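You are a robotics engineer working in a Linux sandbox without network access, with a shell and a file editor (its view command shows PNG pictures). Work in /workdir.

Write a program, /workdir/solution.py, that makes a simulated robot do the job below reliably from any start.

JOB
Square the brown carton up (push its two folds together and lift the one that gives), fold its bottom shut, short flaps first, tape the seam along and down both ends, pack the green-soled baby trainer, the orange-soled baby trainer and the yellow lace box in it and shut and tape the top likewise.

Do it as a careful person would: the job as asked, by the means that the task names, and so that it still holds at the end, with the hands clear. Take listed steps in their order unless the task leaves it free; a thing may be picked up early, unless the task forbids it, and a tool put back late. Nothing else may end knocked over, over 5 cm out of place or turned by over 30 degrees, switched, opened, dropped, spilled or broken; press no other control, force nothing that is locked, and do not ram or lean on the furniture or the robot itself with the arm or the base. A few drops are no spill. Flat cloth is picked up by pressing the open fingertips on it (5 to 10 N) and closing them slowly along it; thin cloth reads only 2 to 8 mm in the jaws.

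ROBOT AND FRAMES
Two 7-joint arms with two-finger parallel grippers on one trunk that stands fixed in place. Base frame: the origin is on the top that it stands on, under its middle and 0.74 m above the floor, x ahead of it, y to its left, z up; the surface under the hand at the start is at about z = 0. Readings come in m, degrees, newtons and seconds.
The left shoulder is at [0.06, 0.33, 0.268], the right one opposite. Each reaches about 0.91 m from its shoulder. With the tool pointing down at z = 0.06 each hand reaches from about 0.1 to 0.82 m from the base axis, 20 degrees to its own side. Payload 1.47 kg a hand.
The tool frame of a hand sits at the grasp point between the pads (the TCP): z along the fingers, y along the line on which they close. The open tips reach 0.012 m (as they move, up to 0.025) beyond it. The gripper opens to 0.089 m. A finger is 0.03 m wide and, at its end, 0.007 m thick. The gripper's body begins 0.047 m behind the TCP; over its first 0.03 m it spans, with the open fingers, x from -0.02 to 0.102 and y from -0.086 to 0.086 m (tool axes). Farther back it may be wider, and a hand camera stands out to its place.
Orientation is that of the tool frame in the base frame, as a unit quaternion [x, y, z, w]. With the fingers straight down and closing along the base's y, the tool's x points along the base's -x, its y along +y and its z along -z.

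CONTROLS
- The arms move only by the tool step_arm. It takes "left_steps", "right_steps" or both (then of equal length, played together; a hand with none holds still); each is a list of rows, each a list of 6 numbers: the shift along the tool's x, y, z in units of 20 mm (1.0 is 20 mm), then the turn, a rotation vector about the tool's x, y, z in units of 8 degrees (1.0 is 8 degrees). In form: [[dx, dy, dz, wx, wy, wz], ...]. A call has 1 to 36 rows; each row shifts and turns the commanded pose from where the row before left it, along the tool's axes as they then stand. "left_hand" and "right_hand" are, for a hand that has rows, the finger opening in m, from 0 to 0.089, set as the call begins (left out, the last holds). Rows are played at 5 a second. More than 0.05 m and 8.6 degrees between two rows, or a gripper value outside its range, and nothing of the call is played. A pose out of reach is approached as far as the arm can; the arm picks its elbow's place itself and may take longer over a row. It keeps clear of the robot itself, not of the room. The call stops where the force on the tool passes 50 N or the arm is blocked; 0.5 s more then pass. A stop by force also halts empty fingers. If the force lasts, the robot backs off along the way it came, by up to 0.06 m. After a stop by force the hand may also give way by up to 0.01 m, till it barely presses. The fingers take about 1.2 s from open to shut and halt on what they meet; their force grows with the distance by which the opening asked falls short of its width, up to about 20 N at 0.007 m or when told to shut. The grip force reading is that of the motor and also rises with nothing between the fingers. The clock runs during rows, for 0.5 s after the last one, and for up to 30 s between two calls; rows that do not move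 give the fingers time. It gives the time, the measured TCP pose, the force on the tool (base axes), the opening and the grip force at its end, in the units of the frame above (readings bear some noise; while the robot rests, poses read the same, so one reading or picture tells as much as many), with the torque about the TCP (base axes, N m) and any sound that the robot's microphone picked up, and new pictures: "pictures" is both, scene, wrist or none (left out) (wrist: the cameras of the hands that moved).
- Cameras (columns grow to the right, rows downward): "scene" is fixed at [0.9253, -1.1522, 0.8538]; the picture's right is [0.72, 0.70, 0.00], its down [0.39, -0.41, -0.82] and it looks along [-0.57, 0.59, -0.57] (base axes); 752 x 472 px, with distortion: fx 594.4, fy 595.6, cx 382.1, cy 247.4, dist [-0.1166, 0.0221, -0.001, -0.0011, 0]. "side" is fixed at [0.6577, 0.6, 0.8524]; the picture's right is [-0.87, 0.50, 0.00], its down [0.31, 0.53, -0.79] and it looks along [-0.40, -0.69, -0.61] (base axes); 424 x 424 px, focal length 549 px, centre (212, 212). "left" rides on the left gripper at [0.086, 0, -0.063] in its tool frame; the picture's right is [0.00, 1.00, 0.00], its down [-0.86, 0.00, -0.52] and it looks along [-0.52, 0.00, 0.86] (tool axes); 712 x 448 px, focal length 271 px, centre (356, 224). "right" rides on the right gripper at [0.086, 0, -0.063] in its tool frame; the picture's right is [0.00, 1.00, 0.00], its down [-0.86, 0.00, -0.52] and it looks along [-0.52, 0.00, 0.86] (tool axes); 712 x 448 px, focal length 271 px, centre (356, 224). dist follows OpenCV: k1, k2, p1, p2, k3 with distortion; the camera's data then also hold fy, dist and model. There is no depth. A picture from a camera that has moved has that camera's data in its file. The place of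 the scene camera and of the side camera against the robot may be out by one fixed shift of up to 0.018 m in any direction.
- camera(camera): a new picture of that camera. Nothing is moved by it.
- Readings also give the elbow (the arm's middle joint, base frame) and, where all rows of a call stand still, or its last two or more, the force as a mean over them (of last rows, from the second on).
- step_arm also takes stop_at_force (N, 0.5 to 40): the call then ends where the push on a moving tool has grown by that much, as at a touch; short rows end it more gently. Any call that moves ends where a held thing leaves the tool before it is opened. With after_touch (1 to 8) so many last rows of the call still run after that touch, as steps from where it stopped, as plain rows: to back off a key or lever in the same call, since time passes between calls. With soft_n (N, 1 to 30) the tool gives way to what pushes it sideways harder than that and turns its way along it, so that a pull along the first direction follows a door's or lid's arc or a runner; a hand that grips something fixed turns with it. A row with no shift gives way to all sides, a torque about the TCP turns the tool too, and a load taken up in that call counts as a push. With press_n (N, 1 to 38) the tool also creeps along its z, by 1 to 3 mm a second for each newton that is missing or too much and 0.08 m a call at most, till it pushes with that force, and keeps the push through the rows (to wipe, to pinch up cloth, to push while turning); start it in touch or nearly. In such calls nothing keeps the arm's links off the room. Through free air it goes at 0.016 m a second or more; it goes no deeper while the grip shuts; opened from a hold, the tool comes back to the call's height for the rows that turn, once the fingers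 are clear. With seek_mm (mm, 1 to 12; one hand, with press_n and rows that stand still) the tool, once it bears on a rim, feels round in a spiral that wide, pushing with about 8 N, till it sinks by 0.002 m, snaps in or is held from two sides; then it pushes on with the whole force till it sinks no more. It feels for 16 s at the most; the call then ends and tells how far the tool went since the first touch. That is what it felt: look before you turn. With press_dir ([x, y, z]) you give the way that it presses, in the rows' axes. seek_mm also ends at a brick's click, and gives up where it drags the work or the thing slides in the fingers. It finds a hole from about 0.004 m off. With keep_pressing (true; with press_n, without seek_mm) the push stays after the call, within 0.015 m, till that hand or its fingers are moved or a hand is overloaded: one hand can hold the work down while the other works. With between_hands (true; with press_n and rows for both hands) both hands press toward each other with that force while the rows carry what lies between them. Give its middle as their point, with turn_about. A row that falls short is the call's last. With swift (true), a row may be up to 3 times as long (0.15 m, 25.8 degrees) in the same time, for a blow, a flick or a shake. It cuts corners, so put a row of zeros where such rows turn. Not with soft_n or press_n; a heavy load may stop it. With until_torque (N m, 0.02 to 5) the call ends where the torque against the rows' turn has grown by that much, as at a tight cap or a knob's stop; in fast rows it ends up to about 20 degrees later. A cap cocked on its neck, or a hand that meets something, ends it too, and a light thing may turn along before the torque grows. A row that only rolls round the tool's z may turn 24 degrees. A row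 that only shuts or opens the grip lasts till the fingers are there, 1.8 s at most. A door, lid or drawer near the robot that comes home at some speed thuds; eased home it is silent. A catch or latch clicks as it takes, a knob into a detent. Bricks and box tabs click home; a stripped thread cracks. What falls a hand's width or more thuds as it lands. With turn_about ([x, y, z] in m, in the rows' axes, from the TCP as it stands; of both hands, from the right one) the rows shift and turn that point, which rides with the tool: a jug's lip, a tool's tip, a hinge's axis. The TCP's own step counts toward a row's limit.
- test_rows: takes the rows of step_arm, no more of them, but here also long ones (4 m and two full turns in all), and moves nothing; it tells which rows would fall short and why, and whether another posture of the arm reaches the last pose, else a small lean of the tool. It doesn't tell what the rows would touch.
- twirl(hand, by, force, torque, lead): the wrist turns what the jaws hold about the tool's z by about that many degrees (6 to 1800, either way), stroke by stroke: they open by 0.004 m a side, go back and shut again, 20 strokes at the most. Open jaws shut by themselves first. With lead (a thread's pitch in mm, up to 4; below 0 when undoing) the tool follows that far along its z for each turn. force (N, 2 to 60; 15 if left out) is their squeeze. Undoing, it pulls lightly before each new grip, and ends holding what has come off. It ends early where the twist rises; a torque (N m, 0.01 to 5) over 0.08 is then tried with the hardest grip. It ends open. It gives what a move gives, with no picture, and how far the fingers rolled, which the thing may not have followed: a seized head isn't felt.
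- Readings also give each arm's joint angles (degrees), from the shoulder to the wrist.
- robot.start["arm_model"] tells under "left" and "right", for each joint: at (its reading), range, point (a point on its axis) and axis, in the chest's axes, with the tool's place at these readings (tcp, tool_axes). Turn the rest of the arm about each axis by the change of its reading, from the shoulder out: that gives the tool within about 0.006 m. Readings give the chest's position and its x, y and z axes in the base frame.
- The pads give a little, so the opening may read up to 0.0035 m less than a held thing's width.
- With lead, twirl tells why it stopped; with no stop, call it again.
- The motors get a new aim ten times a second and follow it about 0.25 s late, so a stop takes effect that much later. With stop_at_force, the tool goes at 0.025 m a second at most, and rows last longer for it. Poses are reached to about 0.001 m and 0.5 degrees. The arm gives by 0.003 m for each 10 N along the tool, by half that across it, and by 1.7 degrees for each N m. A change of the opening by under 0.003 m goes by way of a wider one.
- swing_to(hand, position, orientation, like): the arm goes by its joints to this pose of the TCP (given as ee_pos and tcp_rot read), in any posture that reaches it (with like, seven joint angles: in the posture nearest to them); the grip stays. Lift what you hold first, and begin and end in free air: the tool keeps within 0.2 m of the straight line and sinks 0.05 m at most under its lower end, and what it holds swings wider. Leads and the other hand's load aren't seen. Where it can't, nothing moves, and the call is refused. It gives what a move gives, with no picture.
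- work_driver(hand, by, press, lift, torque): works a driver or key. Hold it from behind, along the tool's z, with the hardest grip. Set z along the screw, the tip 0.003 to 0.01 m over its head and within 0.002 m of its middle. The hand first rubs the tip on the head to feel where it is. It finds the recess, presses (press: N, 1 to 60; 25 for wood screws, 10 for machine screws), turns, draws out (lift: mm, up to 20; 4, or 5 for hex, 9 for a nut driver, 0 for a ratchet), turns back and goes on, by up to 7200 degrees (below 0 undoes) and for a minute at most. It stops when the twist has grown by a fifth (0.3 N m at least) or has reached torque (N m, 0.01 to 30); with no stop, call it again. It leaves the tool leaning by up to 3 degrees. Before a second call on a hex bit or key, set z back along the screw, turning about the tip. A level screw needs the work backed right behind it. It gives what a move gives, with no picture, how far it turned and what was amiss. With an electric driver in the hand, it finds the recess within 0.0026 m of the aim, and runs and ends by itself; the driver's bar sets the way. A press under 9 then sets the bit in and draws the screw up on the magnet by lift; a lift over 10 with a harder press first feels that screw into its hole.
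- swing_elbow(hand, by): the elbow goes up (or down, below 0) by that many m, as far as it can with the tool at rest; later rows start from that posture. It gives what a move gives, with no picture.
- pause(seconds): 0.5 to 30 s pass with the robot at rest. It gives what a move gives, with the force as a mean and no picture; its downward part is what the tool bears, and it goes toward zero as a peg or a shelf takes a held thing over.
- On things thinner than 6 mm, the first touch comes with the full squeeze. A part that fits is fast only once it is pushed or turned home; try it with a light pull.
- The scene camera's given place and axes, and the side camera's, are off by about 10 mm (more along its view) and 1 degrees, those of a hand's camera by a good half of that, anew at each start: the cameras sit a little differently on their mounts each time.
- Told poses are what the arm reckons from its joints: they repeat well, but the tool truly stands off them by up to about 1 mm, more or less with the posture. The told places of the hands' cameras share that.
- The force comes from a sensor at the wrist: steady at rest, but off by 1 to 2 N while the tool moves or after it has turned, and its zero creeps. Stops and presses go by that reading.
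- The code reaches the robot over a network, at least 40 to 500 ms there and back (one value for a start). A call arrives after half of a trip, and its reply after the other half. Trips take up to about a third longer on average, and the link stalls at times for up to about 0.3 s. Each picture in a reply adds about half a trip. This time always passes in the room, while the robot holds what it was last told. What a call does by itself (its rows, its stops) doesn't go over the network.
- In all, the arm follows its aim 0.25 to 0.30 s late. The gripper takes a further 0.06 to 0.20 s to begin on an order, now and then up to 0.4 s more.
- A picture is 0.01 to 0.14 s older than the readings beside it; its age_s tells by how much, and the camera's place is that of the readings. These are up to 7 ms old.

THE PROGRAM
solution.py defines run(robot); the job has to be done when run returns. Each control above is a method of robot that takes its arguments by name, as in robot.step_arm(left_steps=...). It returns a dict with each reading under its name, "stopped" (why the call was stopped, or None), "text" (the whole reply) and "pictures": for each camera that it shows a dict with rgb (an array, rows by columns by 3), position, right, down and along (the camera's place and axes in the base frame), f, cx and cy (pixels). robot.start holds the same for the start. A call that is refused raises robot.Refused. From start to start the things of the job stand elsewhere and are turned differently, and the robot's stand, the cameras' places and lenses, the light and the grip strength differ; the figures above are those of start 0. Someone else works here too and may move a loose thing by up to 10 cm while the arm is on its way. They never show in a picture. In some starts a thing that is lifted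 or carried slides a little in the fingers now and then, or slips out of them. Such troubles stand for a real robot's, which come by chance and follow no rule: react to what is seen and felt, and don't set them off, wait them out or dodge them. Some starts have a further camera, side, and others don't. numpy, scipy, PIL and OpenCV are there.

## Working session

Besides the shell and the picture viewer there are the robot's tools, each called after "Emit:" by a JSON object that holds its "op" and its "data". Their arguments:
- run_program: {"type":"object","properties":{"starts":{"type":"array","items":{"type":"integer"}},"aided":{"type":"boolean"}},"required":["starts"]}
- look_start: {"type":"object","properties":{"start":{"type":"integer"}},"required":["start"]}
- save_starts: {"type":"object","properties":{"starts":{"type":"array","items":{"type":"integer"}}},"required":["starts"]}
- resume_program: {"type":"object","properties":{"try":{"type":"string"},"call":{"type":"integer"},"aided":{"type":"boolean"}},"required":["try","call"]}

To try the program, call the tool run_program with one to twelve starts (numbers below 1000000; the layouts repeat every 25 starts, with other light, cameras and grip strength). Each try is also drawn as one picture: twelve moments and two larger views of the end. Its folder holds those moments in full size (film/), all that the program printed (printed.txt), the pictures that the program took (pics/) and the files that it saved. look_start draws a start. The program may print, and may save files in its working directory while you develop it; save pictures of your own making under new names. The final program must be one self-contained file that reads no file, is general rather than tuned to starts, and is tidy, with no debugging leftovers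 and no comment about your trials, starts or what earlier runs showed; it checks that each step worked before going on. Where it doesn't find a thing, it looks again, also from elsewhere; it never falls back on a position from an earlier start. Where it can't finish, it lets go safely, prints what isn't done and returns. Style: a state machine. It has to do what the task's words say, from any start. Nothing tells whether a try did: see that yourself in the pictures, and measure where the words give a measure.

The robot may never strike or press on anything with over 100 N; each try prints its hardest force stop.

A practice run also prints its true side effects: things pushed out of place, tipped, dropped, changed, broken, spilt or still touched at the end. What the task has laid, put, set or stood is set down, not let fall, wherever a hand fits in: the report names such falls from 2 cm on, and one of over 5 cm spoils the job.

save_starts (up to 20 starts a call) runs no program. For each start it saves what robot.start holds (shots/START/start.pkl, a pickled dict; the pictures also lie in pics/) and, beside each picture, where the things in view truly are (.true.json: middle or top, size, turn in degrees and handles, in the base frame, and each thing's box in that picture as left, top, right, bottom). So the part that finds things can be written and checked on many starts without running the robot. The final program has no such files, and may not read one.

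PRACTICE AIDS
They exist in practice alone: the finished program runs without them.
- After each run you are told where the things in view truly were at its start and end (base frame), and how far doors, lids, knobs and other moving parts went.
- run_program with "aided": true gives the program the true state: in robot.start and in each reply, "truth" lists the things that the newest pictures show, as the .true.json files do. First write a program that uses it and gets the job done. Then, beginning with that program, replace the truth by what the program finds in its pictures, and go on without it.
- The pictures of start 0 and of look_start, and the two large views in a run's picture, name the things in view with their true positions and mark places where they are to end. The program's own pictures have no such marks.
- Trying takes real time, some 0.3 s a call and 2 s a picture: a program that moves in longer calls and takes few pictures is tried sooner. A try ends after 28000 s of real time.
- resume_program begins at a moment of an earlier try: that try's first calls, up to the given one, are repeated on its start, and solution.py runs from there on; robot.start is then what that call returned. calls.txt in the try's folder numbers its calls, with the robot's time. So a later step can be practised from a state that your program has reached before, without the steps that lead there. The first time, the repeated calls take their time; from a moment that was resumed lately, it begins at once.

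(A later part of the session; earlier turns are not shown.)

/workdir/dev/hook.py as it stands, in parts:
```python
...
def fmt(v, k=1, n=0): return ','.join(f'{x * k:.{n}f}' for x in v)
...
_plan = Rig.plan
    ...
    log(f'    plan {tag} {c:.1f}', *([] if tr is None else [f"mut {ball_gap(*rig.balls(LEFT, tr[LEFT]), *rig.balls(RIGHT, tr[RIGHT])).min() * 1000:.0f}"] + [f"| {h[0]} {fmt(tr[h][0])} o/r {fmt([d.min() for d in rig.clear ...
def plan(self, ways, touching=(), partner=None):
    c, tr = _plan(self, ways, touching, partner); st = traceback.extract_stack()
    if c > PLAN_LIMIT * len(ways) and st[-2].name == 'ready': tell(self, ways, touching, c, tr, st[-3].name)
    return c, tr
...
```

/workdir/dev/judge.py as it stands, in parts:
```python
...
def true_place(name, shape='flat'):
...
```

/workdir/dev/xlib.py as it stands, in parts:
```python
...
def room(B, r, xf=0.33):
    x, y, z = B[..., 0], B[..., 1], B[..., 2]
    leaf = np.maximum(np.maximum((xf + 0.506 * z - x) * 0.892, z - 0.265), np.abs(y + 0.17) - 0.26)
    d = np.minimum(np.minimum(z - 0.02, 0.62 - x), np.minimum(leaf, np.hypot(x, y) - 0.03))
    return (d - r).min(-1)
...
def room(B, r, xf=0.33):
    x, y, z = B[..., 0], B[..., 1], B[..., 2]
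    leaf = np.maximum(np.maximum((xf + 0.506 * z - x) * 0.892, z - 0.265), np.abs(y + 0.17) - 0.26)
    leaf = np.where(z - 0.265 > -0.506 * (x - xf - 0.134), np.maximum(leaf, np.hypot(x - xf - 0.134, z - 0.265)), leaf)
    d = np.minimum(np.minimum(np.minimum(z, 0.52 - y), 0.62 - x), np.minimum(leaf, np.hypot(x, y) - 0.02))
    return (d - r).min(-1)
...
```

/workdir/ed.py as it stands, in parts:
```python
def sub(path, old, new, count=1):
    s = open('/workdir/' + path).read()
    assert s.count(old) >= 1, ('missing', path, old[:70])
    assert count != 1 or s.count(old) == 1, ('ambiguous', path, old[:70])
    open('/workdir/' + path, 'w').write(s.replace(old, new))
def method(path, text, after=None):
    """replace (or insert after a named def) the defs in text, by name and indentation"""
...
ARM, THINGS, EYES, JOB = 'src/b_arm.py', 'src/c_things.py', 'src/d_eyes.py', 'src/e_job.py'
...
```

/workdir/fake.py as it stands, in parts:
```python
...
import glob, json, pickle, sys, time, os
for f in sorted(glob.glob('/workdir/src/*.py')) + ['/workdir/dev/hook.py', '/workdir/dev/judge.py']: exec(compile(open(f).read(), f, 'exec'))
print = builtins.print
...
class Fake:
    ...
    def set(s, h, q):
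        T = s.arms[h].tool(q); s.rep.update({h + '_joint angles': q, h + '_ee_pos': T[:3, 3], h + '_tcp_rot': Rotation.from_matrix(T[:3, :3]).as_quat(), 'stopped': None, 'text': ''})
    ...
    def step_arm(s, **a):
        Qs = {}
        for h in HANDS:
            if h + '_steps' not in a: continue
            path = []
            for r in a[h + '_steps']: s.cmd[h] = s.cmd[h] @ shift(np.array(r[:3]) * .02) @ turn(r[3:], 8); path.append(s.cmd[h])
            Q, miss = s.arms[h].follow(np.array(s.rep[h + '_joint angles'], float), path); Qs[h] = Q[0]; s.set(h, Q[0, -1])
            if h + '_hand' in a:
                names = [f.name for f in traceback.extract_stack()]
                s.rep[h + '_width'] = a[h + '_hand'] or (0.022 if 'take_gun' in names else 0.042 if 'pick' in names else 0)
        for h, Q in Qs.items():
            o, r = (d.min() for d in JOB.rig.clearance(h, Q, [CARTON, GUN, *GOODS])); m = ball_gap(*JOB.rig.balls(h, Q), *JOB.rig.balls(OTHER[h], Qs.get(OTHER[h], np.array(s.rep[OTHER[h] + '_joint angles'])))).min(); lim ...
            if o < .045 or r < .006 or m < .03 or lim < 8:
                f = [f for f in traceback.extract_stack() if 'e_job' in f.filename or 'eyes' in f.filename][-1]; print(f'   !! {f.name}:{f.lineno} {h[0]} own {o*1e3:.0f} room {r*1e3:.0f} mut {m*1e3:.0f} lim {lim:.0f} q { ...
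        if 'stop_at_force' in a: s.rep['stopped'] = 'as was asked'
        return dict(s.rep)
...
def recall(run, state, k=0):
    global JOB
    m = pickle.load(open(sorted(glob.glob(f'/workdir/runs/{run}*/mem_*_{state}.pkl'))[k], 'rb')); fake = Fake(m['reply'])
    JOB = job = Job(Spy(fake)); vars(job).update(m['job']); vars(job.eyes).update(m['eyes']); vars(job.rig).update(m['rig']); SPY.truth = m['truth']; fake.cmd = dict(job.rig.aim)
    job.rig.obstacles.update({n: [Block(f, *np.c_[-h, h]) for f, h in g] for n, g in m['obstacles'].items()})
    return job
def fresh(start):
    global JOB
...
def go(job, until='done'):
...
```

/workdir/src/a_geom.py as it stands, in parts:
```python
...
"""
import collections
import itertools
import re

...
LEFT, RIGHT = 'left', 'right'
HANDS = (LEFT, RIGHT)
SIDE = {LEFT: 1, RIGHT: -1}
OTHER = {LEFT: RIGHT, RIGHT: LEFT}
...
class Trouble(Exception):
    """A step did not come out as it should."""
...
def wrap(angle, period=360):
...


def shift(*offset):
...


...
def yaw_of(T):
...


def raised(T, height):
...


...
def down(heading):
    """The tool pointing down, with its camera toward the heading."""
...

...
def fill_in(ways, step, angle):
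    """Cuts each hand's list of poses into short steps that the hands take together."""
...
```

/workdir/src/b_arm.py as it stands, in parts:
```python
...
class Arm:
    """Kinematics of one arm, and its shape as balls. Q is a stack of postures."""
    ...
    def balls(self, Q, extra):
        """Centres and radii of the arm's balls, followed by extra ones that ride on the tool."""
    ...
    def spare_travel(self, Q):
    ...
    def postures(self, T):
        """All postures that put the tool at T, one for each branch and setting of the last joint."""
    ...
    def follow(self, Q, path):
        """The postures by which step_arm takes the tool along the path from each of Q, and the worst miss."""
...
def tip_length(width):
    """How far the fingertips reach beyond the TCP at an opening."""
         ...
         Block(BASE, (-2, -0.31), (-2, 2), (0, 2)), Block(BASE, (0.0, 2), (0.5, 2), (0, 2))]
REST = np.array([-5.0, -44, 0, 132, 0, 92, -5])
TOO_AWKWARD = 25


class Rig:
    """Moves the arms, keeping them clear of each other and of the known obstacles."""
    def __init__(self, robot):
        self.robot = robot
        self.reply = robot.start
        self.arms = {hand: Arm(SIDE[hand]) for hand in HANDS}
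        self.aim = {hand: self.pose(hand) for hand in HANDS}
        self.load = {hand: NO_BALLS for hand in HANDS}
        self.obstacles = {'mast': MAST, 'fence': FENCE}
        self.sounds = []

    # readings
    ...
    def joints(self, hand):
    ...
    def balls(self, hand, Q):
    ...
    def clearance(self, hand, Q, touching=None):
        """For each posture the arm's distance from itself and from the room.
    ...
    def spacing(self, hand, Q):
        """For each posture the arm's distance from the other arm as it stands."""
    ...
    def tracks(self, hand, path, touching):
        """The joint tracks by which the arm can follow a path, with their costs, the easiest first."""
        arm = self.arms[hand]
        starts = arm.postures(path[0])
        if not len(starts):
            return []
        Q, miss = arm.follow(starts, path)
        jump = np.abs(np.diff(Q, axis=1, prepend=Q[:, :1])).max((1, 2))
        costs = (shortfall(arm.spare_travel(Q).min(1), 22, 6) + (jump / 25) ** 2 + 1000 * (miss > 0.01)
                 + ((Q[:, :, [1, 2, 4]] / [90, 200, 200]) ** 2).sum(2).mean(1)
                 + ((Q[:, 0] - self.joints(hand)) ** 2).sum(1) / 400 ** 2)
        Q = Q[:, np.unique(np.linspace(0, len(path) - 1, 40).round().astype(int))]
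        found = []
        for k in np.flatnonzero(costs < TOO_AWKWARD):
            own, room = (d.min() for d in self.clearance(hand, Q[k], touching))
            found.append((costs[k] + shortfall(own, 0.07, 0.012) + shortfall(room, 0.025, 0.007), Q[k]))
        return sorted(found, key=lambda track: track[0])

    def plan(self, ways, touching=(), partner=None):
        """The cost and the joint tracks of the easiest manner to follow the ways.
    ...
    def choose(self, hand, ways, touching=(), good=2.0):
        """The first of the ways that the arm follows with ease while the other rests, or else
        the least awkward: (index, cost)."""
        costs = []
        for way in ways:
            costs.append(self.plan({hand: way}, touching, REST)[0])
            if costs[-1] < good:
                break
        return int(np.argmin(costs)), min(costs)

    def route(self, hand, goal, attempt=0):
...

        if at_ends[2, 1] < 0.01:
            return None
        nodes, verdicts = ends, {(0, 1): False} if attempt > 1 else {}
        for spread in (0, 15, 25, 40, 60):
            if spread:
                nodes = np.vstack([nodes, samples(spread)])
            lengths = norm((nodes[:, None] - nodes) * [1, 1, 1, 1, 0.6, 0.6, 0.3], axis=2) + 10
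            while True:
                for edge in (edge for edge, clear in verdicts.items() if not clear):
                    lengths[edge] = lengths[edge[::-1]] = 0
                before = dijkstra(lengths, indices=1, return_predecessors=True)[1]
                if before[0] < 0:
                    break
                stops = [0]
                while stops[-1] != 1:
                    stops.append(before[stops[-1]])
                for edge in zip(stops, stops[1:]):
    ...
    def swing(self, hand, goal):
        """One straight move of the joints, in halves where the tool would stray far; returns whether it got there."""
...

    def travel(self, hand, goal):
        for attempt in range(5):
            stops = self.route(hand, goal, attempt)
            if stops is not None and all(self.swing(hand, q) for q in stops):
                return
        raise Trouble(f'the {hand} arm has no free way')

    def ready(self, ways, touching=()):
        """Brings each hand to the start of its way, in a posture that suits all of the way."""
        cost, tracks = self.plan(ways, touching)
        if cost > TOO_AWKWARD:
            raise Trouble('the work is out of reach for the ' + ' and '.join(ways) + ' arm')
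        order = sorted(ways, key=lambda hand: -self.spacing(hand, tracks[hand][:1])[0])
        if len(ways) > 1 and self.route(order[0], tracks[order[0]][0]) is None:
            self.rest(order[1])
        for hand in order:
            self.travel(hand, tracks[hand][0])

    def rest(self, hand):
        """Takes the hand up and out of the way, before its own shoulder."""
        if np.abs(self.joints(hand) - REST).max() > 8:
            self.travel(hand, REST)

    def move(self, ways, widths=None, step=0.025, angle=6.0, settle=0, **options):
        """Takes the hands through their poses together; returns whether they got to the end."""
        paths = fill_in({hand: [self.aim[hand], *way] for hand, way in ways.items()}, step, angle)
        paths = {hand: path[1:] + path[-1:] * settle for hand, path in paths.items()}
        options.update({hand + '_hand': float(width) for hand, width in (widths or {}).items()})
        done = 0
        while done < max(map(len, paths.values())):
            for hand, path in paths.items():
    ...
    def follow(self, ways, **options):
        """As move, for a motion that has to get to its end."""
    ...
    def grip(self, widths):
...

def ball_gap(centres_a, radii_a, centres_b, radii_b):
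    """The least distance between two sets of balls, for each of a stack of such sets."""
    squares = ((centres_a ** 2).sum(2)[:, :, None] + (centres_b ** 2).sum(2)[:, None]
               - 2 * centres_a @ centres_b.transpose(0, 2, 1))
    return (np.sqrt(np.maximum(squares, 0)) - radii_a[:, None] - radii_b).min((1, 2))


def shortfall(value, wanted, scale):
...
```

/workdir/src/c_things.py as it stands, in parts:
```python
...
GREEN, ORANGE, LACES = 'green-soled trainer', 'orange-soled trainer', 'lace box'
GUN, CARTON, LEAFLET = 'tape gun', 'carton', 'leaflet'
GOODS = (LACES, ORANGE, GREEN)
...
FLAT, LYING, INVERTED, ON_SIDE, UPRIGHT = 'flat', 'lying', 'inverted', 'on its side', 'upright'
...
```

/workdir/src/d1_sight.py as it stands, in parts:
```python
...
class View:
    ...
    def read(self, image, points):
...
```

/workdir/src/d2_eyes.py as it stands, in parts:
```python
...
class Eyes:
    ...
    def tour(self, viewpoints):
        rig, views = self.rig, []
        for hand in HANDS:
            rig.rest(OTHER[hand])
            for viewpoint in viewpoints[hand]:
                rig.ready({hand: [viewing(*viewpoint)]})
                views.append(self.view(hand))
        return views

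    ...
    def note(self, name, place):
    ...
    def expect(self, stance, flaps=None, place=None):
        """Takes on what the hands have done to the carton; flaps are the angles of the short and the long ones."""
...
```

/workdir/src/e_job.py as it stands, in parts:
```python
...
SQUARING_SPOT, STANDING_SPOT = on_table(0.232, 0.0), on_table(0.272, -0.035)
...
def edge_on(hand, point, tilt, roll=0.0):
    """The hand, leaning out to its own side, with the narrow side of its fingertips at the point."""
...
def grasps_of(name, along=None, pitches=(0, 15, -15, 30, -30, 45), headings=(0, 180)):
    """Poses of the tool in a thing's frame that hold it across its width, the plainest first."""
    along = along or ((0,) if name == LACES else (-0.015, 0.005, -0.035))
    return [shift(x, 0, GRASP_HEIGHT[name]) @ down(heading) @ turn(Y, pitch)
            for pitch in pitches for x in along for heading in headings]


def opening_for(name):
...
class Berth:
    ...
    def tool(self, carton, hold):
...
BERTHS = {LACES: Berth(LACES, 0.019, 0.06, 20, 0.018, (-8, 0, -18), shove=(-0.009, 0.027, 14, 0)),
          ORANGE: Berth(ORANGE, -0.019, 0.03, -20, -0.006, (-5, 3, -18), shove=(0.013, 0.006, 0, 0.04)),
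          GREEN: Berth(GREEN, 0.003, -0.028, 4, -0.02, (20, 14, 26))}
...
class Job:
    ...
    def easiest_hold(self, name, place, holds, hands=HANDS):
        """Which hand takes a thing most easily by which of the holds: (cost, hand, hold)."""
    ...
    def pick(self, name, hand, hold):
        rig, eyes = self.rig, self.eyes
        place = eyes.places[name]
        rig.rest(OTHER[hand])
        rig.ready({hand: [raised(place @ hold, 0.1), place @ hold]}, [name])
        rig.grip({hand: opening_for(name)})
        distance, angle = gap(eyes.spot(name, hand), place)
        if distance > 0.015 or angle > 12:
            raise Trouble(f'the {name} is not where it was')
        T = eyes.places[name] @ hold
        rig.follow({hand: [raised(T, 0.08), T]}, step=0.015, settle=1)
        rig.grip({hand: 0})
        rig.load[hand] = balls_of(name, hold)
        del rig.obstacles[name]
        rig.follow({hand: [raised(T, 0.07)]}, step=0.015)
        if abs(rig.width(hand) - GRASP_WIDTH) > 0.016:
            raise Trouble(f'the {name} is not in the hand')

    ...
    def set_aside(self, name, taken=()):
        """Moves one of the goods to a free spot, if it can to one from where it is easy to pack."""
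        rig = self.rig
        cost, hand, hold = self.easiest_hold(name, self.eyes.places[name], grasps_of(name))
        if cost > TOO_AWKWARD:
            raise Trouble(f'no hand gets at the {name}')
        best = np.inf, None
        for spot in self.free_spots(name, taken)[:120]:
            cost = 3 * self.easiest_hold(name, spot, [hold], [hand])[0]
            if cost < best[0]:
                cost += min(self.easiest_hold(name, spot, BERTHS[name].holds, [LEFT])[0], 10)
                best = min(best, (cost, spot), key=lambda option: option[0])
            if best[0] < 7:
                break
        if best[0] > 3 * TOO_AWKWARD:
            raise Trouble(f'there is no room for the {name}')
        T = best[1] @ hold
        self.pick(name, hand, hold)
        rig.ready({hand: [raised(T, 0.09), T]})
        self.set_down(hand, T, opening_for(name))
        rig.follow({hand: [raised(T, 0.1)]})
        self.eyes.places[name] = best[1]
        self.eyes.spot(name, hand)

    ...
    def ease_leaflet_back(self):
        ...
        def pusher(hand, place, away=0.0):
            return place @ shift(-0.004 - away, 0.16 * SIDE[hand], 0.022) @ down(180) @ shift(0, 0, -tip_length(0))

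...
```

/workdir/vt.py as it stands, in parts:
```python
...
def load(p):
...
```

```bash
cd /workdir && cat > harvest.py <<'EOF'
import glob,pickle,json,re,os
A=pickle.load(open('tmp/all_truth.pkl','rb'))
for s in (0,11,15): A[s].update(json.load(open(f'runs/034_start{s}/truth.json')))
for d in sorted(glob.glob('runs/*')):
    s=int(d.split('start')[1].split('_')[0])%25; f=sorted(glob.glob(d+'/mem_00[23]*_clear_bench.pkl'))
    if f:
        try: t=pickle.load(open(f[0],'rb'))['truth']
        except Exception: continue
        for k,v in t.items():
            if k not in A[s] or A[s][k].get('guess'): A[s][k]=v
for s in A:
    A[s].setdefault('red tape gun',dict(centre=[.2,-.55,0],yaw=15,guess=True)); A[s].setdefault('leaflet',dict(centre=[-.185,-.23,0],yaw=90,guess=True))
print('guessed',[s for s in A if A[s]['red tape gun'].get('guess')])
pickle.dump(A,open('tmp/all_truth.pkl','wb'))
EOF
python3 - < harvest.py
python3 - <<'EOF'
exec(open('fake.py').read())
job=recall('056_start1','clear_bench'); rig=job.rig
_r=Rig.route
def route(s,h,g,a=0):
    r=_r(s,h,g,a); e=np.array([s.joints(h),g]); print(h,a,r is not None,fmt(e[0]),'>',fmt(e[1]),np.array([*s.clearance(h,e),s.spacing(h,e)]).ravel()); return r
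Rig.route=route
go(job,'square_up')
EOF
```

```text
guessed [2, 4, 5, 8, 10, 12, 14, 16, 17, 19, 20, 21, 22, 23, 24]
right 0 True -15,-51,-22,135,-25,79,9 > -5,-44,0,132,0,92,-5 [0.135 0.139 0.1   0.156 0.398 0.412]
left 0 False -5,-44,-0,132,-0,92,-5 > -148,25,-146,154,-149,-37,-40 [0.139 0.075 0.062 0.03  0.412 0.259]
left 1 False -5,-44,-0,132,-0,92,-5 > -148,25,-146,154,-149,-37,-40 [0.139 0.075 0.062 0.03  0.412 0.259]
left 2 False -5,-44,-0,132,-0,92,-5 > -148,25,-146,154,-149,-37,-40 [0.139 0.075 0.062 0.03  0.412 0.259]
left 3 False -5,-44,-0,132,-0,92,-5 > -148,25,-146,154,-149,-37,-40 [0.139 0.075 0.062 0.03  0.412 0.259]
left 4 False -5,-44,-0,132,-0,92,-5 > -148,25,-146,154,-149,-37,-40 [0.139 0.075 0.062 0.03  0.412 0.259]
EXC clear_bench the left arm has no free way [('clear_bench', 137), ('set_aside', 204), ('pick', 160), ('ready', 347), ('travel', 336)]
```

```bash
cd /workdir && python3 - <<'EOF'
from ed import *
sub(ARM, "+ ((Q[:, 0] - self.joints(hand)) ** 2).sum(1) / 400 ** 2)", "+ (((Q[:, 0] - self.joints(hand)) / [250, 250, 250, 250, 250, 250, 600]) ** 2).sum(1))\n        for posture in self.dead_ends[hand]:\n            costs[np.abs(Q[:, 0] - posture).max(1) < 40] = np.inf")
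sub(ARM, "        self.sounds = []\n", "        self.dead_ends = {hand: [] for hand in HANDS}\n        self.sounds = []\n")
method(ARM, '''
    def travel(self, hand, goal):
        for attempt in range(5):
            stops = self.route(hand, goal, attempt)
            if stops is not None and all(self.swing(hand, q) for q in stops):
                return True
        self.dead_ends[hand].append(goal)
        return False

    def ready(self, ways, touching=()):
        """Brings each hand to the start of its way, in a posture that suits all of the way."""
        try:
            for _ in range(4):
                cost, tracks = self.plan(ways, touching)
                if cost > TOO_AWKWARD:
                    break
                order = sorted(ways, key=lambda hand: -self.spacing(hand, tracks[hand][:1])[0])
                if len(ways) > 1 and self.route(order[0], tracks[order[0]][0]) is None:
                    self.rest(order[1])
                if all(self.travel(hand, tracks[hand][0]) for hand in order):
                    return
        finally:
            self.dead_ends = {hand: [] for hand in HANDS}
        raise Trouble('the work is out of reach for the ' + ' and '.join(ways) + ' arm')

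    def rest(self, hand):
        """Takes the hand up and out of the way, before its own shoulder."""
        if np.abs(self.joints(hand) - REST).max() > 8 and not self.travel(hand, REST):
            raise Trouble(f'the {hand} arm has no free way')
''')
EOF
cat > tmp/all.py <<'EOF'
exec(open('fake.py').read())
P=int(os.environ['P']); UNTIL=os.environ.get('UNTIL','square_up'); S=eval(os.environ.get('S','[s for s in range(25) if s not in (0,17)]'))
for s in S[P::2]:
    t=time.time(); job=fresh(s); print('#',s,end=' ',flush=True); ok=go(job,UNTIL)
    if ok and UNTIL=='square_up':
        job.eyes.expect(UPRIGHT,(0,0),STANDING_SPOT); job.state='pack'; ok=go(job,'fold_short_flaps')
    print('ok' if ok else 'FAIL',f'{time.time()-t:.0f}s {SPY.r.swings}',flush=True)
EOF
timeout 560 ./par tmp/all.py
```

```text
# 1     plan pick 3.4 mut 231 | l 136,-28,-38,155,144,-38,45 o/r 75,16 lim 20
EXC clear_bench a move of the left hand was cut short [('clear_bench', 137), ('set_aside', 206), ('set_down', 214), ('follow', 391)]
FAIL 69s 21
# 3 EXC clear_bench a move of the left hand was cut short [('clear_bench', 137), ('set_aside', 206), ('set_down', 214), ('follow', 391)]
FAIL 7s 17
# 5 EXC clear_bench a move of the left hand was cut short [('clear_bench', 137), ('set_aside', 206), ('set_down', 214), ('follow', 391)]
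FAIL 2s 18
# 7 EXC clear_bench a move of the left hand was cut short [('clear_bench', 137), ('set_aside', 206), ('set_down', 214), ('follow', 391)]
FAIL 2s 18
# 9 EXC clear_bench a move of the left hand was cut short [('clear_bench', 137), ('set_aside', 206), ('set_down', 214), ('follow', 391)]
FAIL 1s 17
# 11 EXC clear_bench a move of the right hand was cut short [('clear_bench', 137), ('set_aside', 206), ('set_down', 214), ('follow', 391)]
FAIL 2s 17
# 13 EXC clear_bench a move of the left hand was cut short [('clear_bench', 137), ('set_aside', 206), ('set_down', 214), ('follow', 391)]
FAIL 2s 19
# 15 EXC clear_bench a move of the left hand was cut short [('clear_bench', 137), ('set_aside', 206), ('set_down', 214), ('follow', 391)]
FAIL 3s 20
# 18 EXC clear_bench a move of the right hand was cut short [('clear_bench', 137), ('set_aside', 206), ('set_down', 214), ('follow', 391)]
FAIL 2s 17
# 20 EXC clear_bench a move of the left hand was cut short [('clear_bench', 137), ('set_aside', 206), ('set_down', 214), ('follow', 391)]
FAIL 2s 19
# 22 EXC clear_bench a move of the left hand was cut short [('clear_bench', 137), ('set_aside', 206), ('set_down', 214), ('follow', 391)]
FAIL 2s 18
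# 24 EXC clear_bench a move of the left hand was cut short [('clear_bench', 137), ('set_aside', 206), ('set_down', 214), ('follow', 391)]
FAIL 2s 21
# 2 EXC clear_bench a move of the left hand was cut short [('clear_bench', 137), ('set_aside', 206), ('set_down', 214), ('follow', 391)]
FAIL 2s 17
# 4 EXC clear_bench a move of the left hand was cut short [('clear_bench', 137), ('set_aside', 206), ('set_down', 214), ('follow', 391)]
FAIL 2s 17
# 6 EXC clear_bench a move of the left hand was cut short [('clear_bench', 137), ('set_aside', 206), ('set_down', 214), ('follow', 391)]
FAIL 4s 17
# 8 EXC clear_bench a move of the left hand was cut short [('clear_bench', 137), ('set_aside', 206), ('set_down', 214), ('follow', 391)]
FAIL 4s 21
# 10 EXC clear_bench a move of the left hand was cut short [('clear_bench', 137), ('set_aside', 206), ('set_down', 214), ('follow', 391)]
FAIL 2s 16
# 12 EXC clear_bench a move of the left hand was cut short [('clear_bench', 137), ('set_aside', 206), ('set_down', 214), ('follow', 391)]
FAIL 2s 18
# 14 EXC clear_bench a move of the left hand was cut short [('clear_bench', 137), ('set_aside', 206), ('set_down', 214), ('follow', 391)]
FAIL 3s 18
# 16 EXC clear_bench a move of the left hand was cut short [('clear_bench', 137), ('set_aside', 206), ('set_down', 214), ('follow', 391)]
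FAIL 4s 20
# 19 EXC clear_bench a move of the left hand was cut short [('clear_bench', 137), ('set_aside', 206), ('set_down', 214), ('follow', 391)]
FAIL 3s 17
# 21 EXC clear_bench a move of the left hand was cut short [('clear_bench', 137), ('set_aside', 206), ('set_down', 214), ('follow', 391)]
FAIL 2s 15
# 23 EXC clear_bench a move of the left hand was cut short [('clear_bench', 137), ('set_aside', 206), ('set_down', 214), ('follow', 391)]
FAIL 2s 19
```

```bash
cd /workdir && python3 - <<'EOF'
from ed import *
sub('fake.py', "if 'stop_at_force' in a:", "if 'touch' in [f.name for f in traceback.extract_stack()]:")
EOF
timeout 560 ./par tmp/all.py
```

```text
(no output)
```

```bash
cd /workdir && cat tmp/o0 tmp/o1; ps aux | grep python | head
```

```text
# 1     plan pick 3.4 mut 231 | l 136,-28,-38,155,144,-38,45 o/r 75,16 lim 20
== clear_bench 76.9s 8 swings
EXC pack no hand gets at the lace box [('pack', 371), ('set_aside', 192)]
FAIL 80s 33
# 3     plan pick 3.5 mut 261 | l -133,33,-136,157,-151,-52,75 o/r 69,22 lim 19
    plan pick 6.5 mut 289 | l -158,-64,-57,163,128,-74,-165 o/r 68,46 lim 10
    plan pack 3.3 mut 199 | l -31,64,120,135,-70,97,20 o/r 77,26 lim 36
EXC pack the work is out of reach for the left arm [('pack', 375), ('ready', 356)]
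FAIL 270s 34
# 5 # 2    !! ease_leaflet_back:235 l own 139 room -13 mut 211 lim 37 q 73,20,-22,127,13,36,-138
   !! ease_leaflet_back:236 l own 145 room -1 mut 212 lim 39 q 78,5,-25,126,3,50,-129
    plan pick 5.2 mut 264 | l 103,18,52,149,152,-69,5 o/r 50,18 lim 23
    plan pick 5.6 mut 225 | l -143,-70,-68,160,-45,120,-155 o/r 50,18 lim 19
    plan set_aside 4.3 mut 236 | l -148,-33,-95,167,111,-79,5 o/r 74,24 lim 13
    plan set_aside 5.6 mut 262 | l 124,4,-6,163,128,-52,-15 o/r 81,15 lim 18
    plan set_aside 15.3 mut 275 | l -174,86,-108,163,-129,-51,-150 o/r 75,29 lim 1
    plan set_aside 17.2 mut 234 | l 61,7,58,164,124,-56,-10 o/r 37,9 lim 15
EXC pack the work is out of reach for the left arm [('pack', 371), ('set_aside', 205), ('ready', 356)]
FAIL 117s 40
# 4     plan pick 8.3 mut 296 | l 159,-51,-40,166,-26,91,15 o/r 52,26 lim 8
    plan pick 11.1 mut 296 | l -44,43,163,168,-14,84,0 o/r 48,24 lim 7
    plan pick 15.4 mut 287 | l -169,-91,-65,161,-44,120,50 o/r 52,26 lim 2
   !! pick:161 l own 52 room 39 mut 287 lim 6 q -169,-91,-65,161,-44,120,50
   !! pick:166 l own 52 room 26 mut 287 lim 2 q -173,-91,-90,167,-69,113,46
   !! pick:167 l own 52 room 26 mut 295 lim 2 q -173,-91,-90,167,-69,113,46
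   !! pick:170 l own 52 room 21 mut 288 lim 2 q -170,-92,-72,164,-51,118,49
    plan set_aside 3.6 mut 233 | l 133,-10,-42,160,139,-53,155 o/r 70,24 lim 20
    plan set_aside 5.9 mut 281 | l 159,78,-116,162,-132,-60,30 o/r 64,26 lim 15
    plan set_aside 14.9 mut 274 | l 173,47,-112,157,-161,-43,70 o/r 70,26 lim 2
    plan set_aside 15.1 mut 233 | l -72,8,161,159,142,-51,150 o/r 41,22 lim 8
EXC pack the work is out of reach for the left arm [('pack', 371), ('set_aside', 205), ('ready', 356)]
FAIL 273s 44
agent     7965  0.0  0.0   4320  2636 ?        S    05:31   0:00 grep python
```

```bash
cd /workdir && cat > tmp/a.py <<'EOF'
exec(open('fake.py').read())
P=int(os.environ['P'])
for s in [s for s in range(25) if s not in (0,17)][P::2]:
    job=fresh(s); rig=job.rig
    for h in HANDS: SPY.r.set(h,REST)
    rig.reply=dict(SPY.r.rep)
    for n in (*GOODS,LEAFLET): job.eyes.note(n,true_place(n))
    for n in (ORANGE,GREEN): del rig.obstacles[n]
    T=job.eyes.places[LACES]; o=[]
    for h in HANDS:
        R=[]
        for p in (0,15,-15,30,-30,45,-45,60):
            for hd in (0,180):
                H=T@grasps_of(LACES,None,(p,),(hd,))[0]; tr=rig.tracks(h,fill_in({h:[raised(H,.1),H]},.03,8)[h],[LACES])
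                tr=[t for t in tr if t[1][0][5]>0]
                if tr: R.append((tr[0][0],p,hd,tr[0][1]))
        R.sort(key=lambda r:r[0]); r=R[0]
        o.append(f'{h[0]} {r[0]:.1f} p{r[1]} q {fmt(r[3][0])} o/r {fmt([d.min() for d in rig.clearance(h,r[3],[LACES])],1000)}')
    print(s,fmt(T[:2,3],1000),f'{wrap(yaw_of(T),180):.0f}',' | '.join(o),flush=True)
EOF
./par tmp/a.py | sort -n
```

```text
1 100,83 -81 l 7.0 p0 q -153,61,-125,163,49,72,-40 o/r 75,13 | r 0.5 p-30 q 38,34,59,106,-28,89,10 o/r 148,26
2 21,210 4 l 5.3 p45 q -143,-70,-68,160,-45,120,-155 o/r 50,18 | r 0.4 p-30 q 69,25,17,105,26,59,65 o/r 153,26
3 22,170 8 l 1.8 p60 q -116,32,-98,155,-5,81,140 o/r 97,19 | r 0.3 p-30 q 66,20,19,113,27,59,60 o/r 153,26
4 24,221 48 l 5.5 p60 q -141,50,-92,150,20,98,135 o/r 60,13 | r 0.5 p-15 q 62,35,35,92,-9,70,50 o/r 153,43
5 50,116 -27 l 3.9 p-30 q 50,-28,21,159,30,74,25 o/r 75,13 | r 0.8 p-30 q -15,-44,106,114,16,69,-70 o/r 153,26
6 37,223 46 l 5.5 p60 q -138,49,-94,152,17,95,135 o/r 53,15 | r 0.4 p-15 q 72,32,21,92,-0,69,45 o/r 153,29
7 65,165 0 l 6.2 p45 q 135,-33,-1,169,-31,81,150 o/r 58,30 | r 0.3 p-30 q 65,17,14,116,30,58,60 o/r 153,26
8 48,157 -70 l 2.3 p30 q 134,-39,-50,158,-15,78,-145 o/r 66,19 | r 0.7 p-30 q 60,44,50,85,-32,97,5 o/r 137,26
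9 60,138 56 l 8.1 p15 q 160,-71,-58,161,-49,96,-160 o/r 61,13 | r 0.4 p-30 q 76,27,9,97,10,83,25 o/r 153,26
10 59,221 67 l 9.6 p-30 q 160,-72,-58,165,-37,105,35 o/r 47,21 | r 0.4 p-15 q 74,33,18,88,-4,74,25 o/r 153,30
11 109,213 -54 l 4.6 p60 q 147,-53,-90,146,-22,101,-135 o/r 73,16 | r 0.3 p0 q 67,22,20,107,-9,53,-35 o/r 153,26
12 22,162 56 l 10.9 p-15 q 156,-62,-48,166,-38,86,20 o/r 44,19 | r 0.4 p-30 q 66,34,26,91,3,83,35 o/r 151,26
13 117,47 1 l 0.2 p-30 q 46,-16,14,152,33,64,40 o/r 104,26 | r 0.3 p45 q 32,10,30,130,36,71,-140 o/r 140,29
14 71,173 -46 l 3.5 p-30 q -147,39,-143,162,27,85,-0 o/r 75,26 | r 0.6 p30 q 6,26,77,137,-2,19,-55 o/r 102,24
15 77,146 18 l 3.0 p60 q -134,47,-94,156,3,76,125 o/r 100,16 | r 0.3 p-30 q 57,21,22,110,20,67,50 o/r 153,26
16 -1,170 -5 l 2.0 p60 q -101,25,-104,156,-12,80,145 o/r 97,19 | r 0.4 p45 q 60,19,22,119,47,57,-125 o/r 153,44
18 61,132 -11 l 3.8 p45 q 26,-22,28,159,37,83,-160 o/r 68,44 | r 0.3 p-30 q 53,9,26,128,35,50,65 o/r 142,26
19 97,188 2 l 6.2 p60 q 131,46,-101,155,44,114,165 o/r 71,19 | r 0.3 p-15 q 72,18,9,111,15,55,70 o/r 153,41
20 0,184 30 l 2.1 p60 q -137,45,-88,145,12,92,135 o/r 101,18 | r 0.4 p-30 q 72,29,17,98,18,72,50 o/r 153,26
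21 63,218 -71 l 8.6 p-30 q -157,68,-123,165,36,102,-35 o/r 50,19 | r 0.5 p-15 q 68,36,31,87,-21,77,-5 o/r 153,28
22 -3,214 81 l 4.8 p-30 q 153,-48,-45,164,-19,84,35 o/r 68,20 | r 0.6 p-15 q 61,41,46,87,-23,78,30 o/r 153,32
23 1,141 -5 l 1.8 p60 q -112,28,-98,154,-13,76,140 o/r 104,19 | r 0.4 p45 q 45,17,37,125,44,55,-125 o/r 147,44
24 29,116 -2 l 1.8 p60 q -121,32,-97,155,-14,71,135 o/r 102,19 | r 0.4 p45 q 45,14,32,126,43,60,-130 o/r 145,26
```

```bash
cd /workdir && cat > tmp/a.py <<'EOF'
exec(open('fake.py').read())
P=int(os.environ['P'])
ASIDE=np.array([110.,0,-115,115,0,65,0])
if P: print(Arm(1).tool(ASIDE)[:3,3],Arm(1).tool(REST)[:3,3])
for s in [2,3,4,6,10,11,12,14,16,19,20,21,22,23][P::2]:
    job=fresh(s); rig=job.rig
    for h in HANDS: SPY.r.set(h,REST)
    rig.reply=dict(SPY.r.rep); rig.reply['right_width']=.066
    for n in (*GOODS,LEAFLET): job.eyes.note(n,true_place(n))
    for n in (ORANGE,GREEN): del rig.obstacles[n]
    T=job.eyes.places[LACES]; o=[]; h=RIGHT
    for partner in (REST,ASIDE):
        R=[]
        for p in (0,15,-15,30,-30,45,60):
            for hd in (0,180):
                H=T@grasps_of(LACES,None,(p,),(hd,))[0]; c,tr=_plan(rig,{h:[raised(H,.1),H]},[LACES],partner)
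                if tr: R.append((c,p,hd,tr))
        R.sort(key=lambda r:r[0]); r=R[0]; tr=r[3]
        o.append(f'{r[0]:.1f} p{r[1]} q {fmt(tr[h][0])} mut {ball_gap(*rig.balls(LEFT, tr[LEFT]), *rig.balls(RIGHT, tr[RIGHT])).min() * 1000:.0f}')
    print(s,fmt(T[:2,3],1000),f'{wrap(yaw_of(T),180):.0f}',' | '.join(o),flush=True)
EOF
./par tmp/a.py | sort -n
```

```text
[0.53  0.371 0.24 ] [0.309 0.352 0.358]
2 21,210 4 19.0 p60 q 144,43,-37,98,-34,71,125 mut 14 | 10.5 p-30 q -22,-44,116,106,11,56,-90 mut 26
3 22,170 8 4.2 p60 q 149,34,-38,110,-41,68,130 mut 43 | 0.8 p-30 q -16,-33,115,118,-0,49,-85 mut 63
4 24,221 48 24.4 p60 q 149,46,-34,110,110,-37,-40 mut 11 | 6.8 p-30 q -32,-65,97,91,-122,-54,15 mut 36
6 37,223 46 31.6 p60 q 154,51,-44,107,124,-32,-50 mut 2 | 11.6 p-30 q -33,-67,95,90,-120,-56,15 mut 26
10 59,221 67 45.6 p-30 q 48,67,85,106,81,-77,90 mut -7 | 15.2 p-30 q 48,67,85,106,81,-77,90 mut 31
11 109,213 -54 17.2 p60 q 65,15,8,131,100,44,-140 mut 17 | 0.7 p-30 q 56,13,26,127,40,25,100 mut 54
12 22,162 56 30.5 p0 q -15,-67,87,114,68,84,-5 mut 0 | 5.6 p0 q 26,81,101,114,-78,96,-95 mut 62
14 71,173 -46 7.1 p60 q 63,34,-4,125,-87,-59,25 mut 35 | 0.6 p45 q 44,8,37,136,75,32,-120 mut 66
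16 -1,170 -5 2.7 p60 q 144,42,-34,95,-29,81,130 mut 50 | 0.9 p-30 q -20,-38,119,109,4,61,-75 mut 63
19 97,188 2 13.9 p60 q 54,37,14,96,44,83,-135 mut 21 | 2.4 p45 q 59,29,12,102,37,73,-130 mut 44
20 0,184 30 2.9 p-30 q -4,-41,105,124,17,37,-115 mut 44 | 0.9 p-30 q -4,-41,105,124,17,37,-115 mut 69
21 63,218 -71 37.0 p-30 q 11,45,76,128,-72,27,-155 mut -6 | 5.5 p-30 q 11,45,76,128,-72,27,-155 mut 37
22 -3,214 81 24.4 p-30 q -2,-62,95,127,87,44,145 mut 27 | 3.3 p-15 q -11,-55,96,117,67,56,155 mut 45
23 1,141 -5 0.8 p45 q 153,32,-45,109,-20,69,125 mut 63 | 0.4 p45 q 45,17,37,125,44,55,-125 mut 66
```

```bash
cd /workdir && python3 - <<'EOF'
from ed import *
sub(ARM, "REST = np.array([-5.0, -44, 0, 132, 0, 92, -5])\n", "REST = np.array([-5.0, -44, 0, 132, 0, 92, -5])\nSHOULDER_BACK = np.array([110.0, 0, -112, 75, 0, 105, 0])\n")
method(ARM, '''
    def rest(self, hand, posture=REST):
        """Takes the hand up and out of the way, before its own shoulder."""
        if np.abs(self.joints(hand) - posture).max() > 8 and not self.travel(hand, posture):
            raise Trouble(f'the {hand} arm has no free way')

    def ready_alone(self, hand, way, touching=()):
        """As ready, for one hand, to which the other arm gives room."""
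        self.rest(OTHER[hand], giving_room(hand, way))
        self.ready({hand: way}, touching)
''')
sub(ARM, "touching, REST)[0])", "touching, giving_room(hand, way))[0])")
sub(ARM, "def ball_gap(", '''def giving_room(hand, way):
    """The posture in which the other arm leaves the hand room for its way."""
    return SHOULDER_BACK if SIDE[hand] * way[-1][1, 3] < -0.09 else REST


def ball_gap(''')
sub(JOB, """        rig.rest(OTHER[hand])
        rig.ready({hand: [raised(place @ hold, 0.1), place @ hold]}, [name])
        rig.grip({hand: opening_for(name)})
""", """        rig.grip({hand: opening_for(name)})
        rig.ready_alone(hand, [raised(place @ hold, 0.1), place @ hold], [name])
""")
sub(JOB, "rig.ready({hand: [raised(T, 0.09), T]})", "rig.ready_alone(hand, [raised(T, 0.09), T])")
sub(JOB, """        rig.rest(OTHER[hand])
        rig.ready({hand: way}, [CARTON])
""", """        rig.ready_alone(hand, way, [CARTON])
""")
sub(JOB, "((0,) if name == LACES", "((0, 0.024, -0.024) if name == LACES")
sub(JOB, "cost += min(self.easiest_hold(name, spot, BERTHS[name].holds, [LEFT])[0], 10)", "cost += min(self.easiest_hold(name, spot, BERTHS[name].holds[::3], [LEFT])[0], 10)")
EOF
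sed -i 's/ | P=\$p python3 - / | P=$p timeout ${T:-550} python3 -u - /' par; ./par tmp/all.py
```

```text
# 1     plan ready_alone 3.4 mut 231 | l 136,-28,-38,155,144,-38,45 o/r 75,16 lim 20
== clear_bench 101.1s 6 swings
EXC pack no hand gets at the lace box [('pack', 369), ('set_aside', 191)]
FAIL 106s 31
# 3     plan ready_alone 3.5 mut 261 | l -133,33,-136,157,-151,-52,75 o/r 69,22 lim 19
    plan ready_alone 6.5 mut 289 | l -158,-64,-57,163,128,-74,-165 o/r 68,52 lim 10
    plan pack 3.3 mut 199 | l -31,64,120,135,-70,97,20 o/r 77,26 lim 36
EXC pack the work is out of reach for the left arm [('pack', 373), ('ready', 357)]
FAIL 300s 34
# 5     plan ready_alone 4.2 mut 254 | l -31,14,159,154,149,-48,125 o/r 63,30 lim 14
    plan ready_alone 5.4 mut 257 | l -148,50,-120,155,-144,-50,35 o/r 92,18 lim 14
    plan ready_alone 7.2 mut 243 | l 104,-13,19,152,160,-44,110 o/r 82,11 lim 15
# 2    !! ease_leaflet_back:234 l own 139 room -13 mut 211 lim 37 q 73,20,-22,127,13,36,-138
   !! ease_leaflet_back:235 l own 145 room -1 mut 212 lim 39 q 78,5,-25,126,3,50,-129
    plan ready_alone 3.1 mut 275 | l -69,-20,-134,145,153,-70,5 o/r 60,33 lim 22
    plan ready_alone 5.1 mut 354 | l 155,15,-2,143,162,-66,-10 o/r 60,38 lim 13
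    plan ready_alone 7.5 mut 249 | l -145,-51,-65,158,-40,106,-165 o/r 60,17 lim 10
    plan ready_alone 5.9 mut 285 | l 160,4,-34,164,137,-52,-15 o/r 57,41 lim 15
    plan ready_alone 8.1 mut 285 | l -164,85,-108,164,-135,-53,-140 o/r 57,29 lim 9
    plan ready_alone 9.8 mut 222 | l -141,-41,-92,169,116,-84,15 o/r 57,13 lim 11
    plan ready_alone 14.4 mut 261 | l -158,56,-99,159,-164,-39,-100 o/r 57,23 lim 2
EXC pack the work is out of reach for the left arm [('pack', 369), ('set_aside', 204), ('ready_alone', 367), ('ready', 357)]
FAIL 272s 40
# 4    !! pick:169 r own 146 room 29 mut 21 lim 25 q -17,-66,100,104,-133,-33,-150
    plan ready_alone 6.1 mut 60 | r 163,77,-83,118,40,51,65 o/r 153,21 lim 12
    plan ready_alone 18.1 mut 60 | r 31,85,96,115,-113,129,135 o/r 84,-3 lim 28
    plan ready_alone 18.5 mut 60 | r -149,-85,-84,115,-113,129,135 o/r 84,-3 lim 26
EXC pack the work is out of reach for the right arm [('pack', 369), ('set_aside', 204), ('ready_alone', 367), ('ready', 357)]
FAIL 141s 43
# 6    !! ease_leaflet_back:234 l own 128 room -44 mut 175 lim 33 q 81,18,-30,131,16,35,-142
   !! ease_leaflet_back:234 r own 105 room 0 mut 175 lim 33 q 116,-40,-100,140,123,-49,58
   !! ease_leaflet_back:235 l own 140 room -32 mut 177 lim 36 q 86,2,-35,130,1,49,-129
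    plan ready_alone 3.1 mut 49 | r 146,51,-66,91,-149,-45,35 o/r 132,26 lim 26
    plan ready_alone 4.6 mut 49 | r -4,-53,101,125,49,34,-155 o/r 133,16 lim 17
   !! pick:169 r own 133 room 17 mut 17 lim 17 q -7,-54,106,125,52,30,-156
```

```bash
cd /workdir && python3 - <<'EOF'
from ed import *
method(ARM, '''
    def tracks(self, hand, path):
        """The joint tracks by which the arm can follow a path, with their strain, the easiest first."""
        arm = self.arms[hand]
        starts = arm.postures(path[0])
        starts = starts[starts[:, 5] > -20]
        for posture in self.dead_ends[hand]:
            starts = starts[np.abs(starts - posture).max(1) > 40]
        if not len(starts):
            return []
        Q, miss = arm.follow(starts, path)
        jump = np.abs(np.diff(Q, axis=1, prepend=Q[:, :1])).max((1, 2))
        strain = (shortfall(arm.spare_travel(Q).min(1), 22, 6) + (jump / 25) ** 2 + 1000 * (miss > 0.01)
                  + ((Q[:, :, [1, 2, 4]] / [90, 200, 200]) ** 2).sum(2).mean(1)
                  + (((Q[:, 0] - self.joints(hand)) / [250, 250, 250, 250, 250, 250, 600]) ** 2).sum(1))
        Q = Q[:, np.unique(np.linspace(0, len(path) - 1, 40).round().astype(int))]
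        return [(strain[k], Q[k]) for k in np.argsort(strain) if strain[k] < TOO_AWKWARD]

    def plan(self, ways, touching=(), partner=None, limit=TOO_AWKWARD):
        """The cost and the joint tracks of the easiest manner to follow the ways; no tracks if all cost over the limit.

        With a way for one hand only, partner is the posture of the other arm.
        """
        options = {hand: self.tracks(hand, path) for hand, path in fill_in(ways, 0.03, 8).items()}
        for hand in set(HANDS) - set(ways):
            options[hand] = [(0, np.array([self.joints(hand) if partner is None else partner]))]

        @functools.cache
        def examine(hand, k):
            cost, Q = options[hand][k]
            if hand in ways:
                own, room = (d.min() for d in self.clearance(hand, Q, touching))
                cost += shortfall(own, 0.07, 0.012) + shortfall(room, 0.025, 0.007)
            return cost, self.balls(hand, Q)

        best = np.inf, None
        for (i, (left_strain, left)), (j, (right_strain, right)) in itertools.product(*(enumerate(options[hand]) for hand in HANDS)):
            if left_strain + right_strain < limit and examine(LEFT, i)[0] + right_strain < limit:
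                cost = examine(LEFT, i)[0] + examine(RIGHT, j)[0]
                if cost < limit:
                    cost += shortfall(ball_gap(*examine(LEFT, i)[1], *examine(RIGHT, j)[1]).min(), 0.06, 0.011)
                if cost < limit:
                    best, limit = (cost, {LEFT: left, RIGHT: right}), cost
        return best

    def choose(self, hand, ways, touching=(), good=2.0):
        """The first of the ways that the arm follows with ease while the other gives room, or else
        the least awkward: (index, cost)."""
        costs = []
        for way in ways:
            costs.append(self.plan({hand: way}, touching, giving_room(hand, way), min([*costs, TOO_AWKWARD]))[0])
            if costs[-1] < good:
                break
        return int(np.argmin(costs)), min(costs)
''')
sub('src/a_geom.py', "import collections\n", "import collections\nimport functools\n")
sub(ARM, "            while True:\n                for edge in", "            while len(verdicts) < 3 * len(nodes):\n                for edge in")
sub('dev/hook.py', "def plan(self, ways, touching=(), partner=None):\n    c, tr = _plan(self, ways, touching, partner);", "def plan(self, ways, touching=(), *a):\n    c, tr = _plan(self, ways, touching, *a);")
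sub('dev/hook.py', "tr, st[-3].name)", "tr, st[-3 - (st[-3].name == 'ready_alone')].name)")
sub(JOB, "place @ shift(-0.004 - away, 0.16 * SIDE[hand], 0.022) @ down(180) @ shift(0, 0, -tip_length(0))", "place @ edge_on(hand, (0.004 - away, 0.14 * SIDE[hand], 0.024), 0, -10)")
sub('fake.py', "[CARTON, GUN, *GOODS]))", "[CARTON, GUN, *GOODS] + [LEAFLET] * ('leaflet' in JOB.state)))")
EOF
T=400 ./par tmp/all.py
```

```text
# 1    !! pick:159 l own 124 room 3 mut 157 lim 63 q 110,-0,-112,75,-0,105,-0
EXC pack no hand gets at the lace box [('pack', 369), ('set_aside', 191)]
FAIL 6s 34
# 3     plan pick 3.3 mut 319 | l 153,-36,-19,164,-27,79,-20 o/r 71,26 lim 12
    plan pick 4.7 mut 319 | l -27,36,161,164,-27,79,-20 o/r 61,26 lim 12
    plan pick 11.3 mut 319 | l -58,35,-167,165,-12,73,-35 o/r 69,11 lim 8
EXC pack the work is out of reach for the left arm [('pack', 369), ('set_aside', 203), ('pick', 160), ('ready_alone', 371), ('ready', 361)]
FAIL 46s 24
# 5 EXC pack the work is out of reach for the left arm [('pack', 373), ('ready', 361)]
FAIL 56s 58
# 7 ok 16s 73
# 9 EXC pack the work is out of reach for the left arm [('pack', 373), ('ready', 361)]
FAIL 52s 67
# 11 EXC clear_bench there is no room for the green-soled trainer [('clear_bench', 137), ('set_aside', 201)]
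FAIL 1s 18
# 13 EXC clear_bench there is no room for the green-soled trainer [('clear_bench', 137), ('set_aside', 201)]
FAIL 2s 18
# 15     plan place_sheet 7.7 mut 30 | l 38,22,45,121,-22,45,-25 o/r 118,33 lim 39
    plan pick 4.3 mut 268 | l -43,35,159,164,-32,77,-25 o/r 61,26 lim 13
    plan pick 8.2 mut 265 | l -165,-88,-65,157,-59,127,15 o/r 82,26 lim 7
    plan pick 13.3 mut 268 | l 104,-34,12,165,-16,70,-40 o/r 58,4 lim 12
EXC pack the work is out of reach for the left arm [('pack', 369), ('set_aside', 203), ('pick', 160), ('ready_alone', 371), ('ready', 361)]
FAIL 39s 26
# 18 EXC clear_bench there is no room for the green-soled trainer [('clear_bench', 137), ('set_aside', 201)]
FAIL 3s 23
# 20 EXC pack the work is out of reach for the left arm [('pack', 369), ('set_aside', 203), ('pick', 160), ('ready_alone', 371), ('ready', 361)]
FAIL 43s 25
# 22     plan place_sheet 7.5 mut 30 | l 55,20,26,119,-13,44,-5 o/r 124,31 lim 38
    plan pick 3.2 mut 45 | r -11,-55,96,117,67,56,155 o/r 150,23 lim 20
    plan pick 9.2 mut 45 | r 167,44,-77,118,56,47,160 o/r 153,18 lim 8
    plan pick inf
EXC pack the work is out of reach for the right arm [('pack', 369), ('set_aside', 203), ('pick', 160), ('ready_alone', 371), ('ready', 361)]
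FAIL 22s 26
# 24     plan place_sheet 22.7 mut 8 | l 51,23,33,117,-18,45,5 o/r 122,24 lim 38
    plan place_sheet 23.3 mut 8 | l 19,53,76,113,-58,66,30 o/r 101,67 lim 44
    plan place_sheet 23.9 mut 8 | l -129,-23,-147,117,-18,45,5 o/r 124,24 lim 24
    plan place_sheet inf
EXC place_sheet the work is out of reach for the left arm [('place_sheet', 257), ('ready_alone', 371), ('ready', 361)]
FAIL 4s 29
# 2     plan pick 4.2 mut 39 | r 152,37,-53,104,-1,57,100 o/r 153,34 lim 23
    plan pick 4.5 mut 39 | r -23,-42,120,104,7,57,95 o/r 153,58 lim 47
    plan pick 8.9 mut 39 | r -13,-84,87,100,56,79,65 o/r 151,11 lim 26
    plan pick 11.1 mut 39 | r 168,74,-86,101,46,71,70 o/r 153,30 lim 7
EXC pack the work is out of reach for the right arm [('pack', 369), ('set_aside', 203), ('pick', 160), ('ready_alone', 371), ('ready', 361)]
FAIL 45s 34
# 4     plan pick 20.6 mut 60 | r 175,42,-75,127,33,27,-145 o/r 144,8 lim 0
    plan pick inf
EXC pack the work is out of reach for the right arm [('pack', 369), ('set_aside', 203), ('pick', 160), ('ready_alone', 371), ('ready', 361)]
FAIL 38s 35
# 6     plan ease_leaflet_back 7.3 mut 73 | l -21,-25,84,139,22,43,145 o/r 91,24 lim 29 | r 127,68,-125,169,60,69,35 o/r 65,21 lim 10
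    plan pick 4.6 mut 49 | r -4,-53,101,125,49,34,-155 o/r 133,16 lim 17
    plan pick 18.0 mut 49 | r -3,-94,83,122,85,69,-170 o/r 139,7 lim 5
    plan pick 20.4 mut 49 | r 175,48,-77,126,41,30,-150 o/r 146,10 lim 0
    plan pick inf
EXC pack the work is out of reach for the right arm [('pack', 369), ('set_aside', 203), ('pick', 160), ('ready_alone', 371), ('ready', 361)]
FAIL 46s 33
# 8     plan place_sheet 22.7 mut 8 | l 51,23,33,117,-18,45,5 o/r 122,24 lim 38
    plan place_sheet 23.3 mut 8 | l 19,53,76,113,-58,66,30 o/r 101,67 lim 44
    plan place_sheet 23.9 mut 8 | l -129,-23,-147,117,-18,45,5 o/r 124,24 lim 24
    plan place_sheet inf
EXC place_sheet the work is out of reach for the left arm [('place_sheet', 257), ('ready_alone', 371), ('ready', 361)]
FAIL 2s 22
# 10     plan pick 6.4 mut 249 | l 150,-50,-47,163,-28,90,20 o/r 69,13 lim 12
    plan pick 9.9 mut 249 | l -62,37,165,165,-12,82,0 o/r 59,11 lim 10
    plan pick 11.3 mut 249 | l -126,53,-129,164,23,87,-40 o/r 69,7 lim 12
    plan pick 12.7 mut 249 | l -152,98,-110,159,44,115,-75 o/r 69,3 lim 18
EXC pack the work is out of reach for the left arm [('pack', 369), ('set_aside', 203), ('pick', 160), ('ready_alone', 371), ('ready', 361)]
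FAIL 39s 25
# 12     plan ease_leaflet_back 8.4 mut 133 | l 40,-13,8,151,-9,35,140 o/r 106,76 lim 23 | r 152,72,-124,170,57,68,75 o/r 60,36 lim 8
   !! ease_leaflet_back:233 r own 60 room 65 mut 160 lim 8 q 148,60,-101,173,79,52,69
    plan pick 3.9 mut 42 | r 27,56,83,109,-44,79,-110 o/r 151,27 lim 56
EXC pack the work is out of reach for the left arm [('pack', 373), ('ready', 361)]
FAIL 52s 74
# 14 EXC pack the work is out of reach for the left arm [('pack', 373), ('ready', 361)]
FAIL 50s 60
# 16     plan pick 3.7 mut 338 | l 158,-36,-15,165,-27,77,-25 o/r 70,26 lim 12
    plan pick 5.8 mut 338 | l -22,36,165,165,-27,77,-25 o/r 63,26 lim 10
    plan pick 10.6 mut 338 | l -53,36,-163,166,-12,71,-40 o/r 67,9 lim 11
EXC pack the work is out of reach for the left arm [('pack', 369), ('set_aside', 203), ('pick', 160), ('ready_alone', 371), ('ready', 361)]
FAIL 50s 26
# 19     plan pick 3.9 mut 267 | l 155,83,-116,163,65,76,-10 o/r 76,37 lim 14
EXC pack the work is out of reach for the left arm [('pack', 373), ('ready', 361)]
FAIL 63s 61
# 21    !! pick:169 r own 118 room 40 mut 17 lim 24 q 10,45,72,132,-78,23,-151
ok 14s 57
# 23 
```

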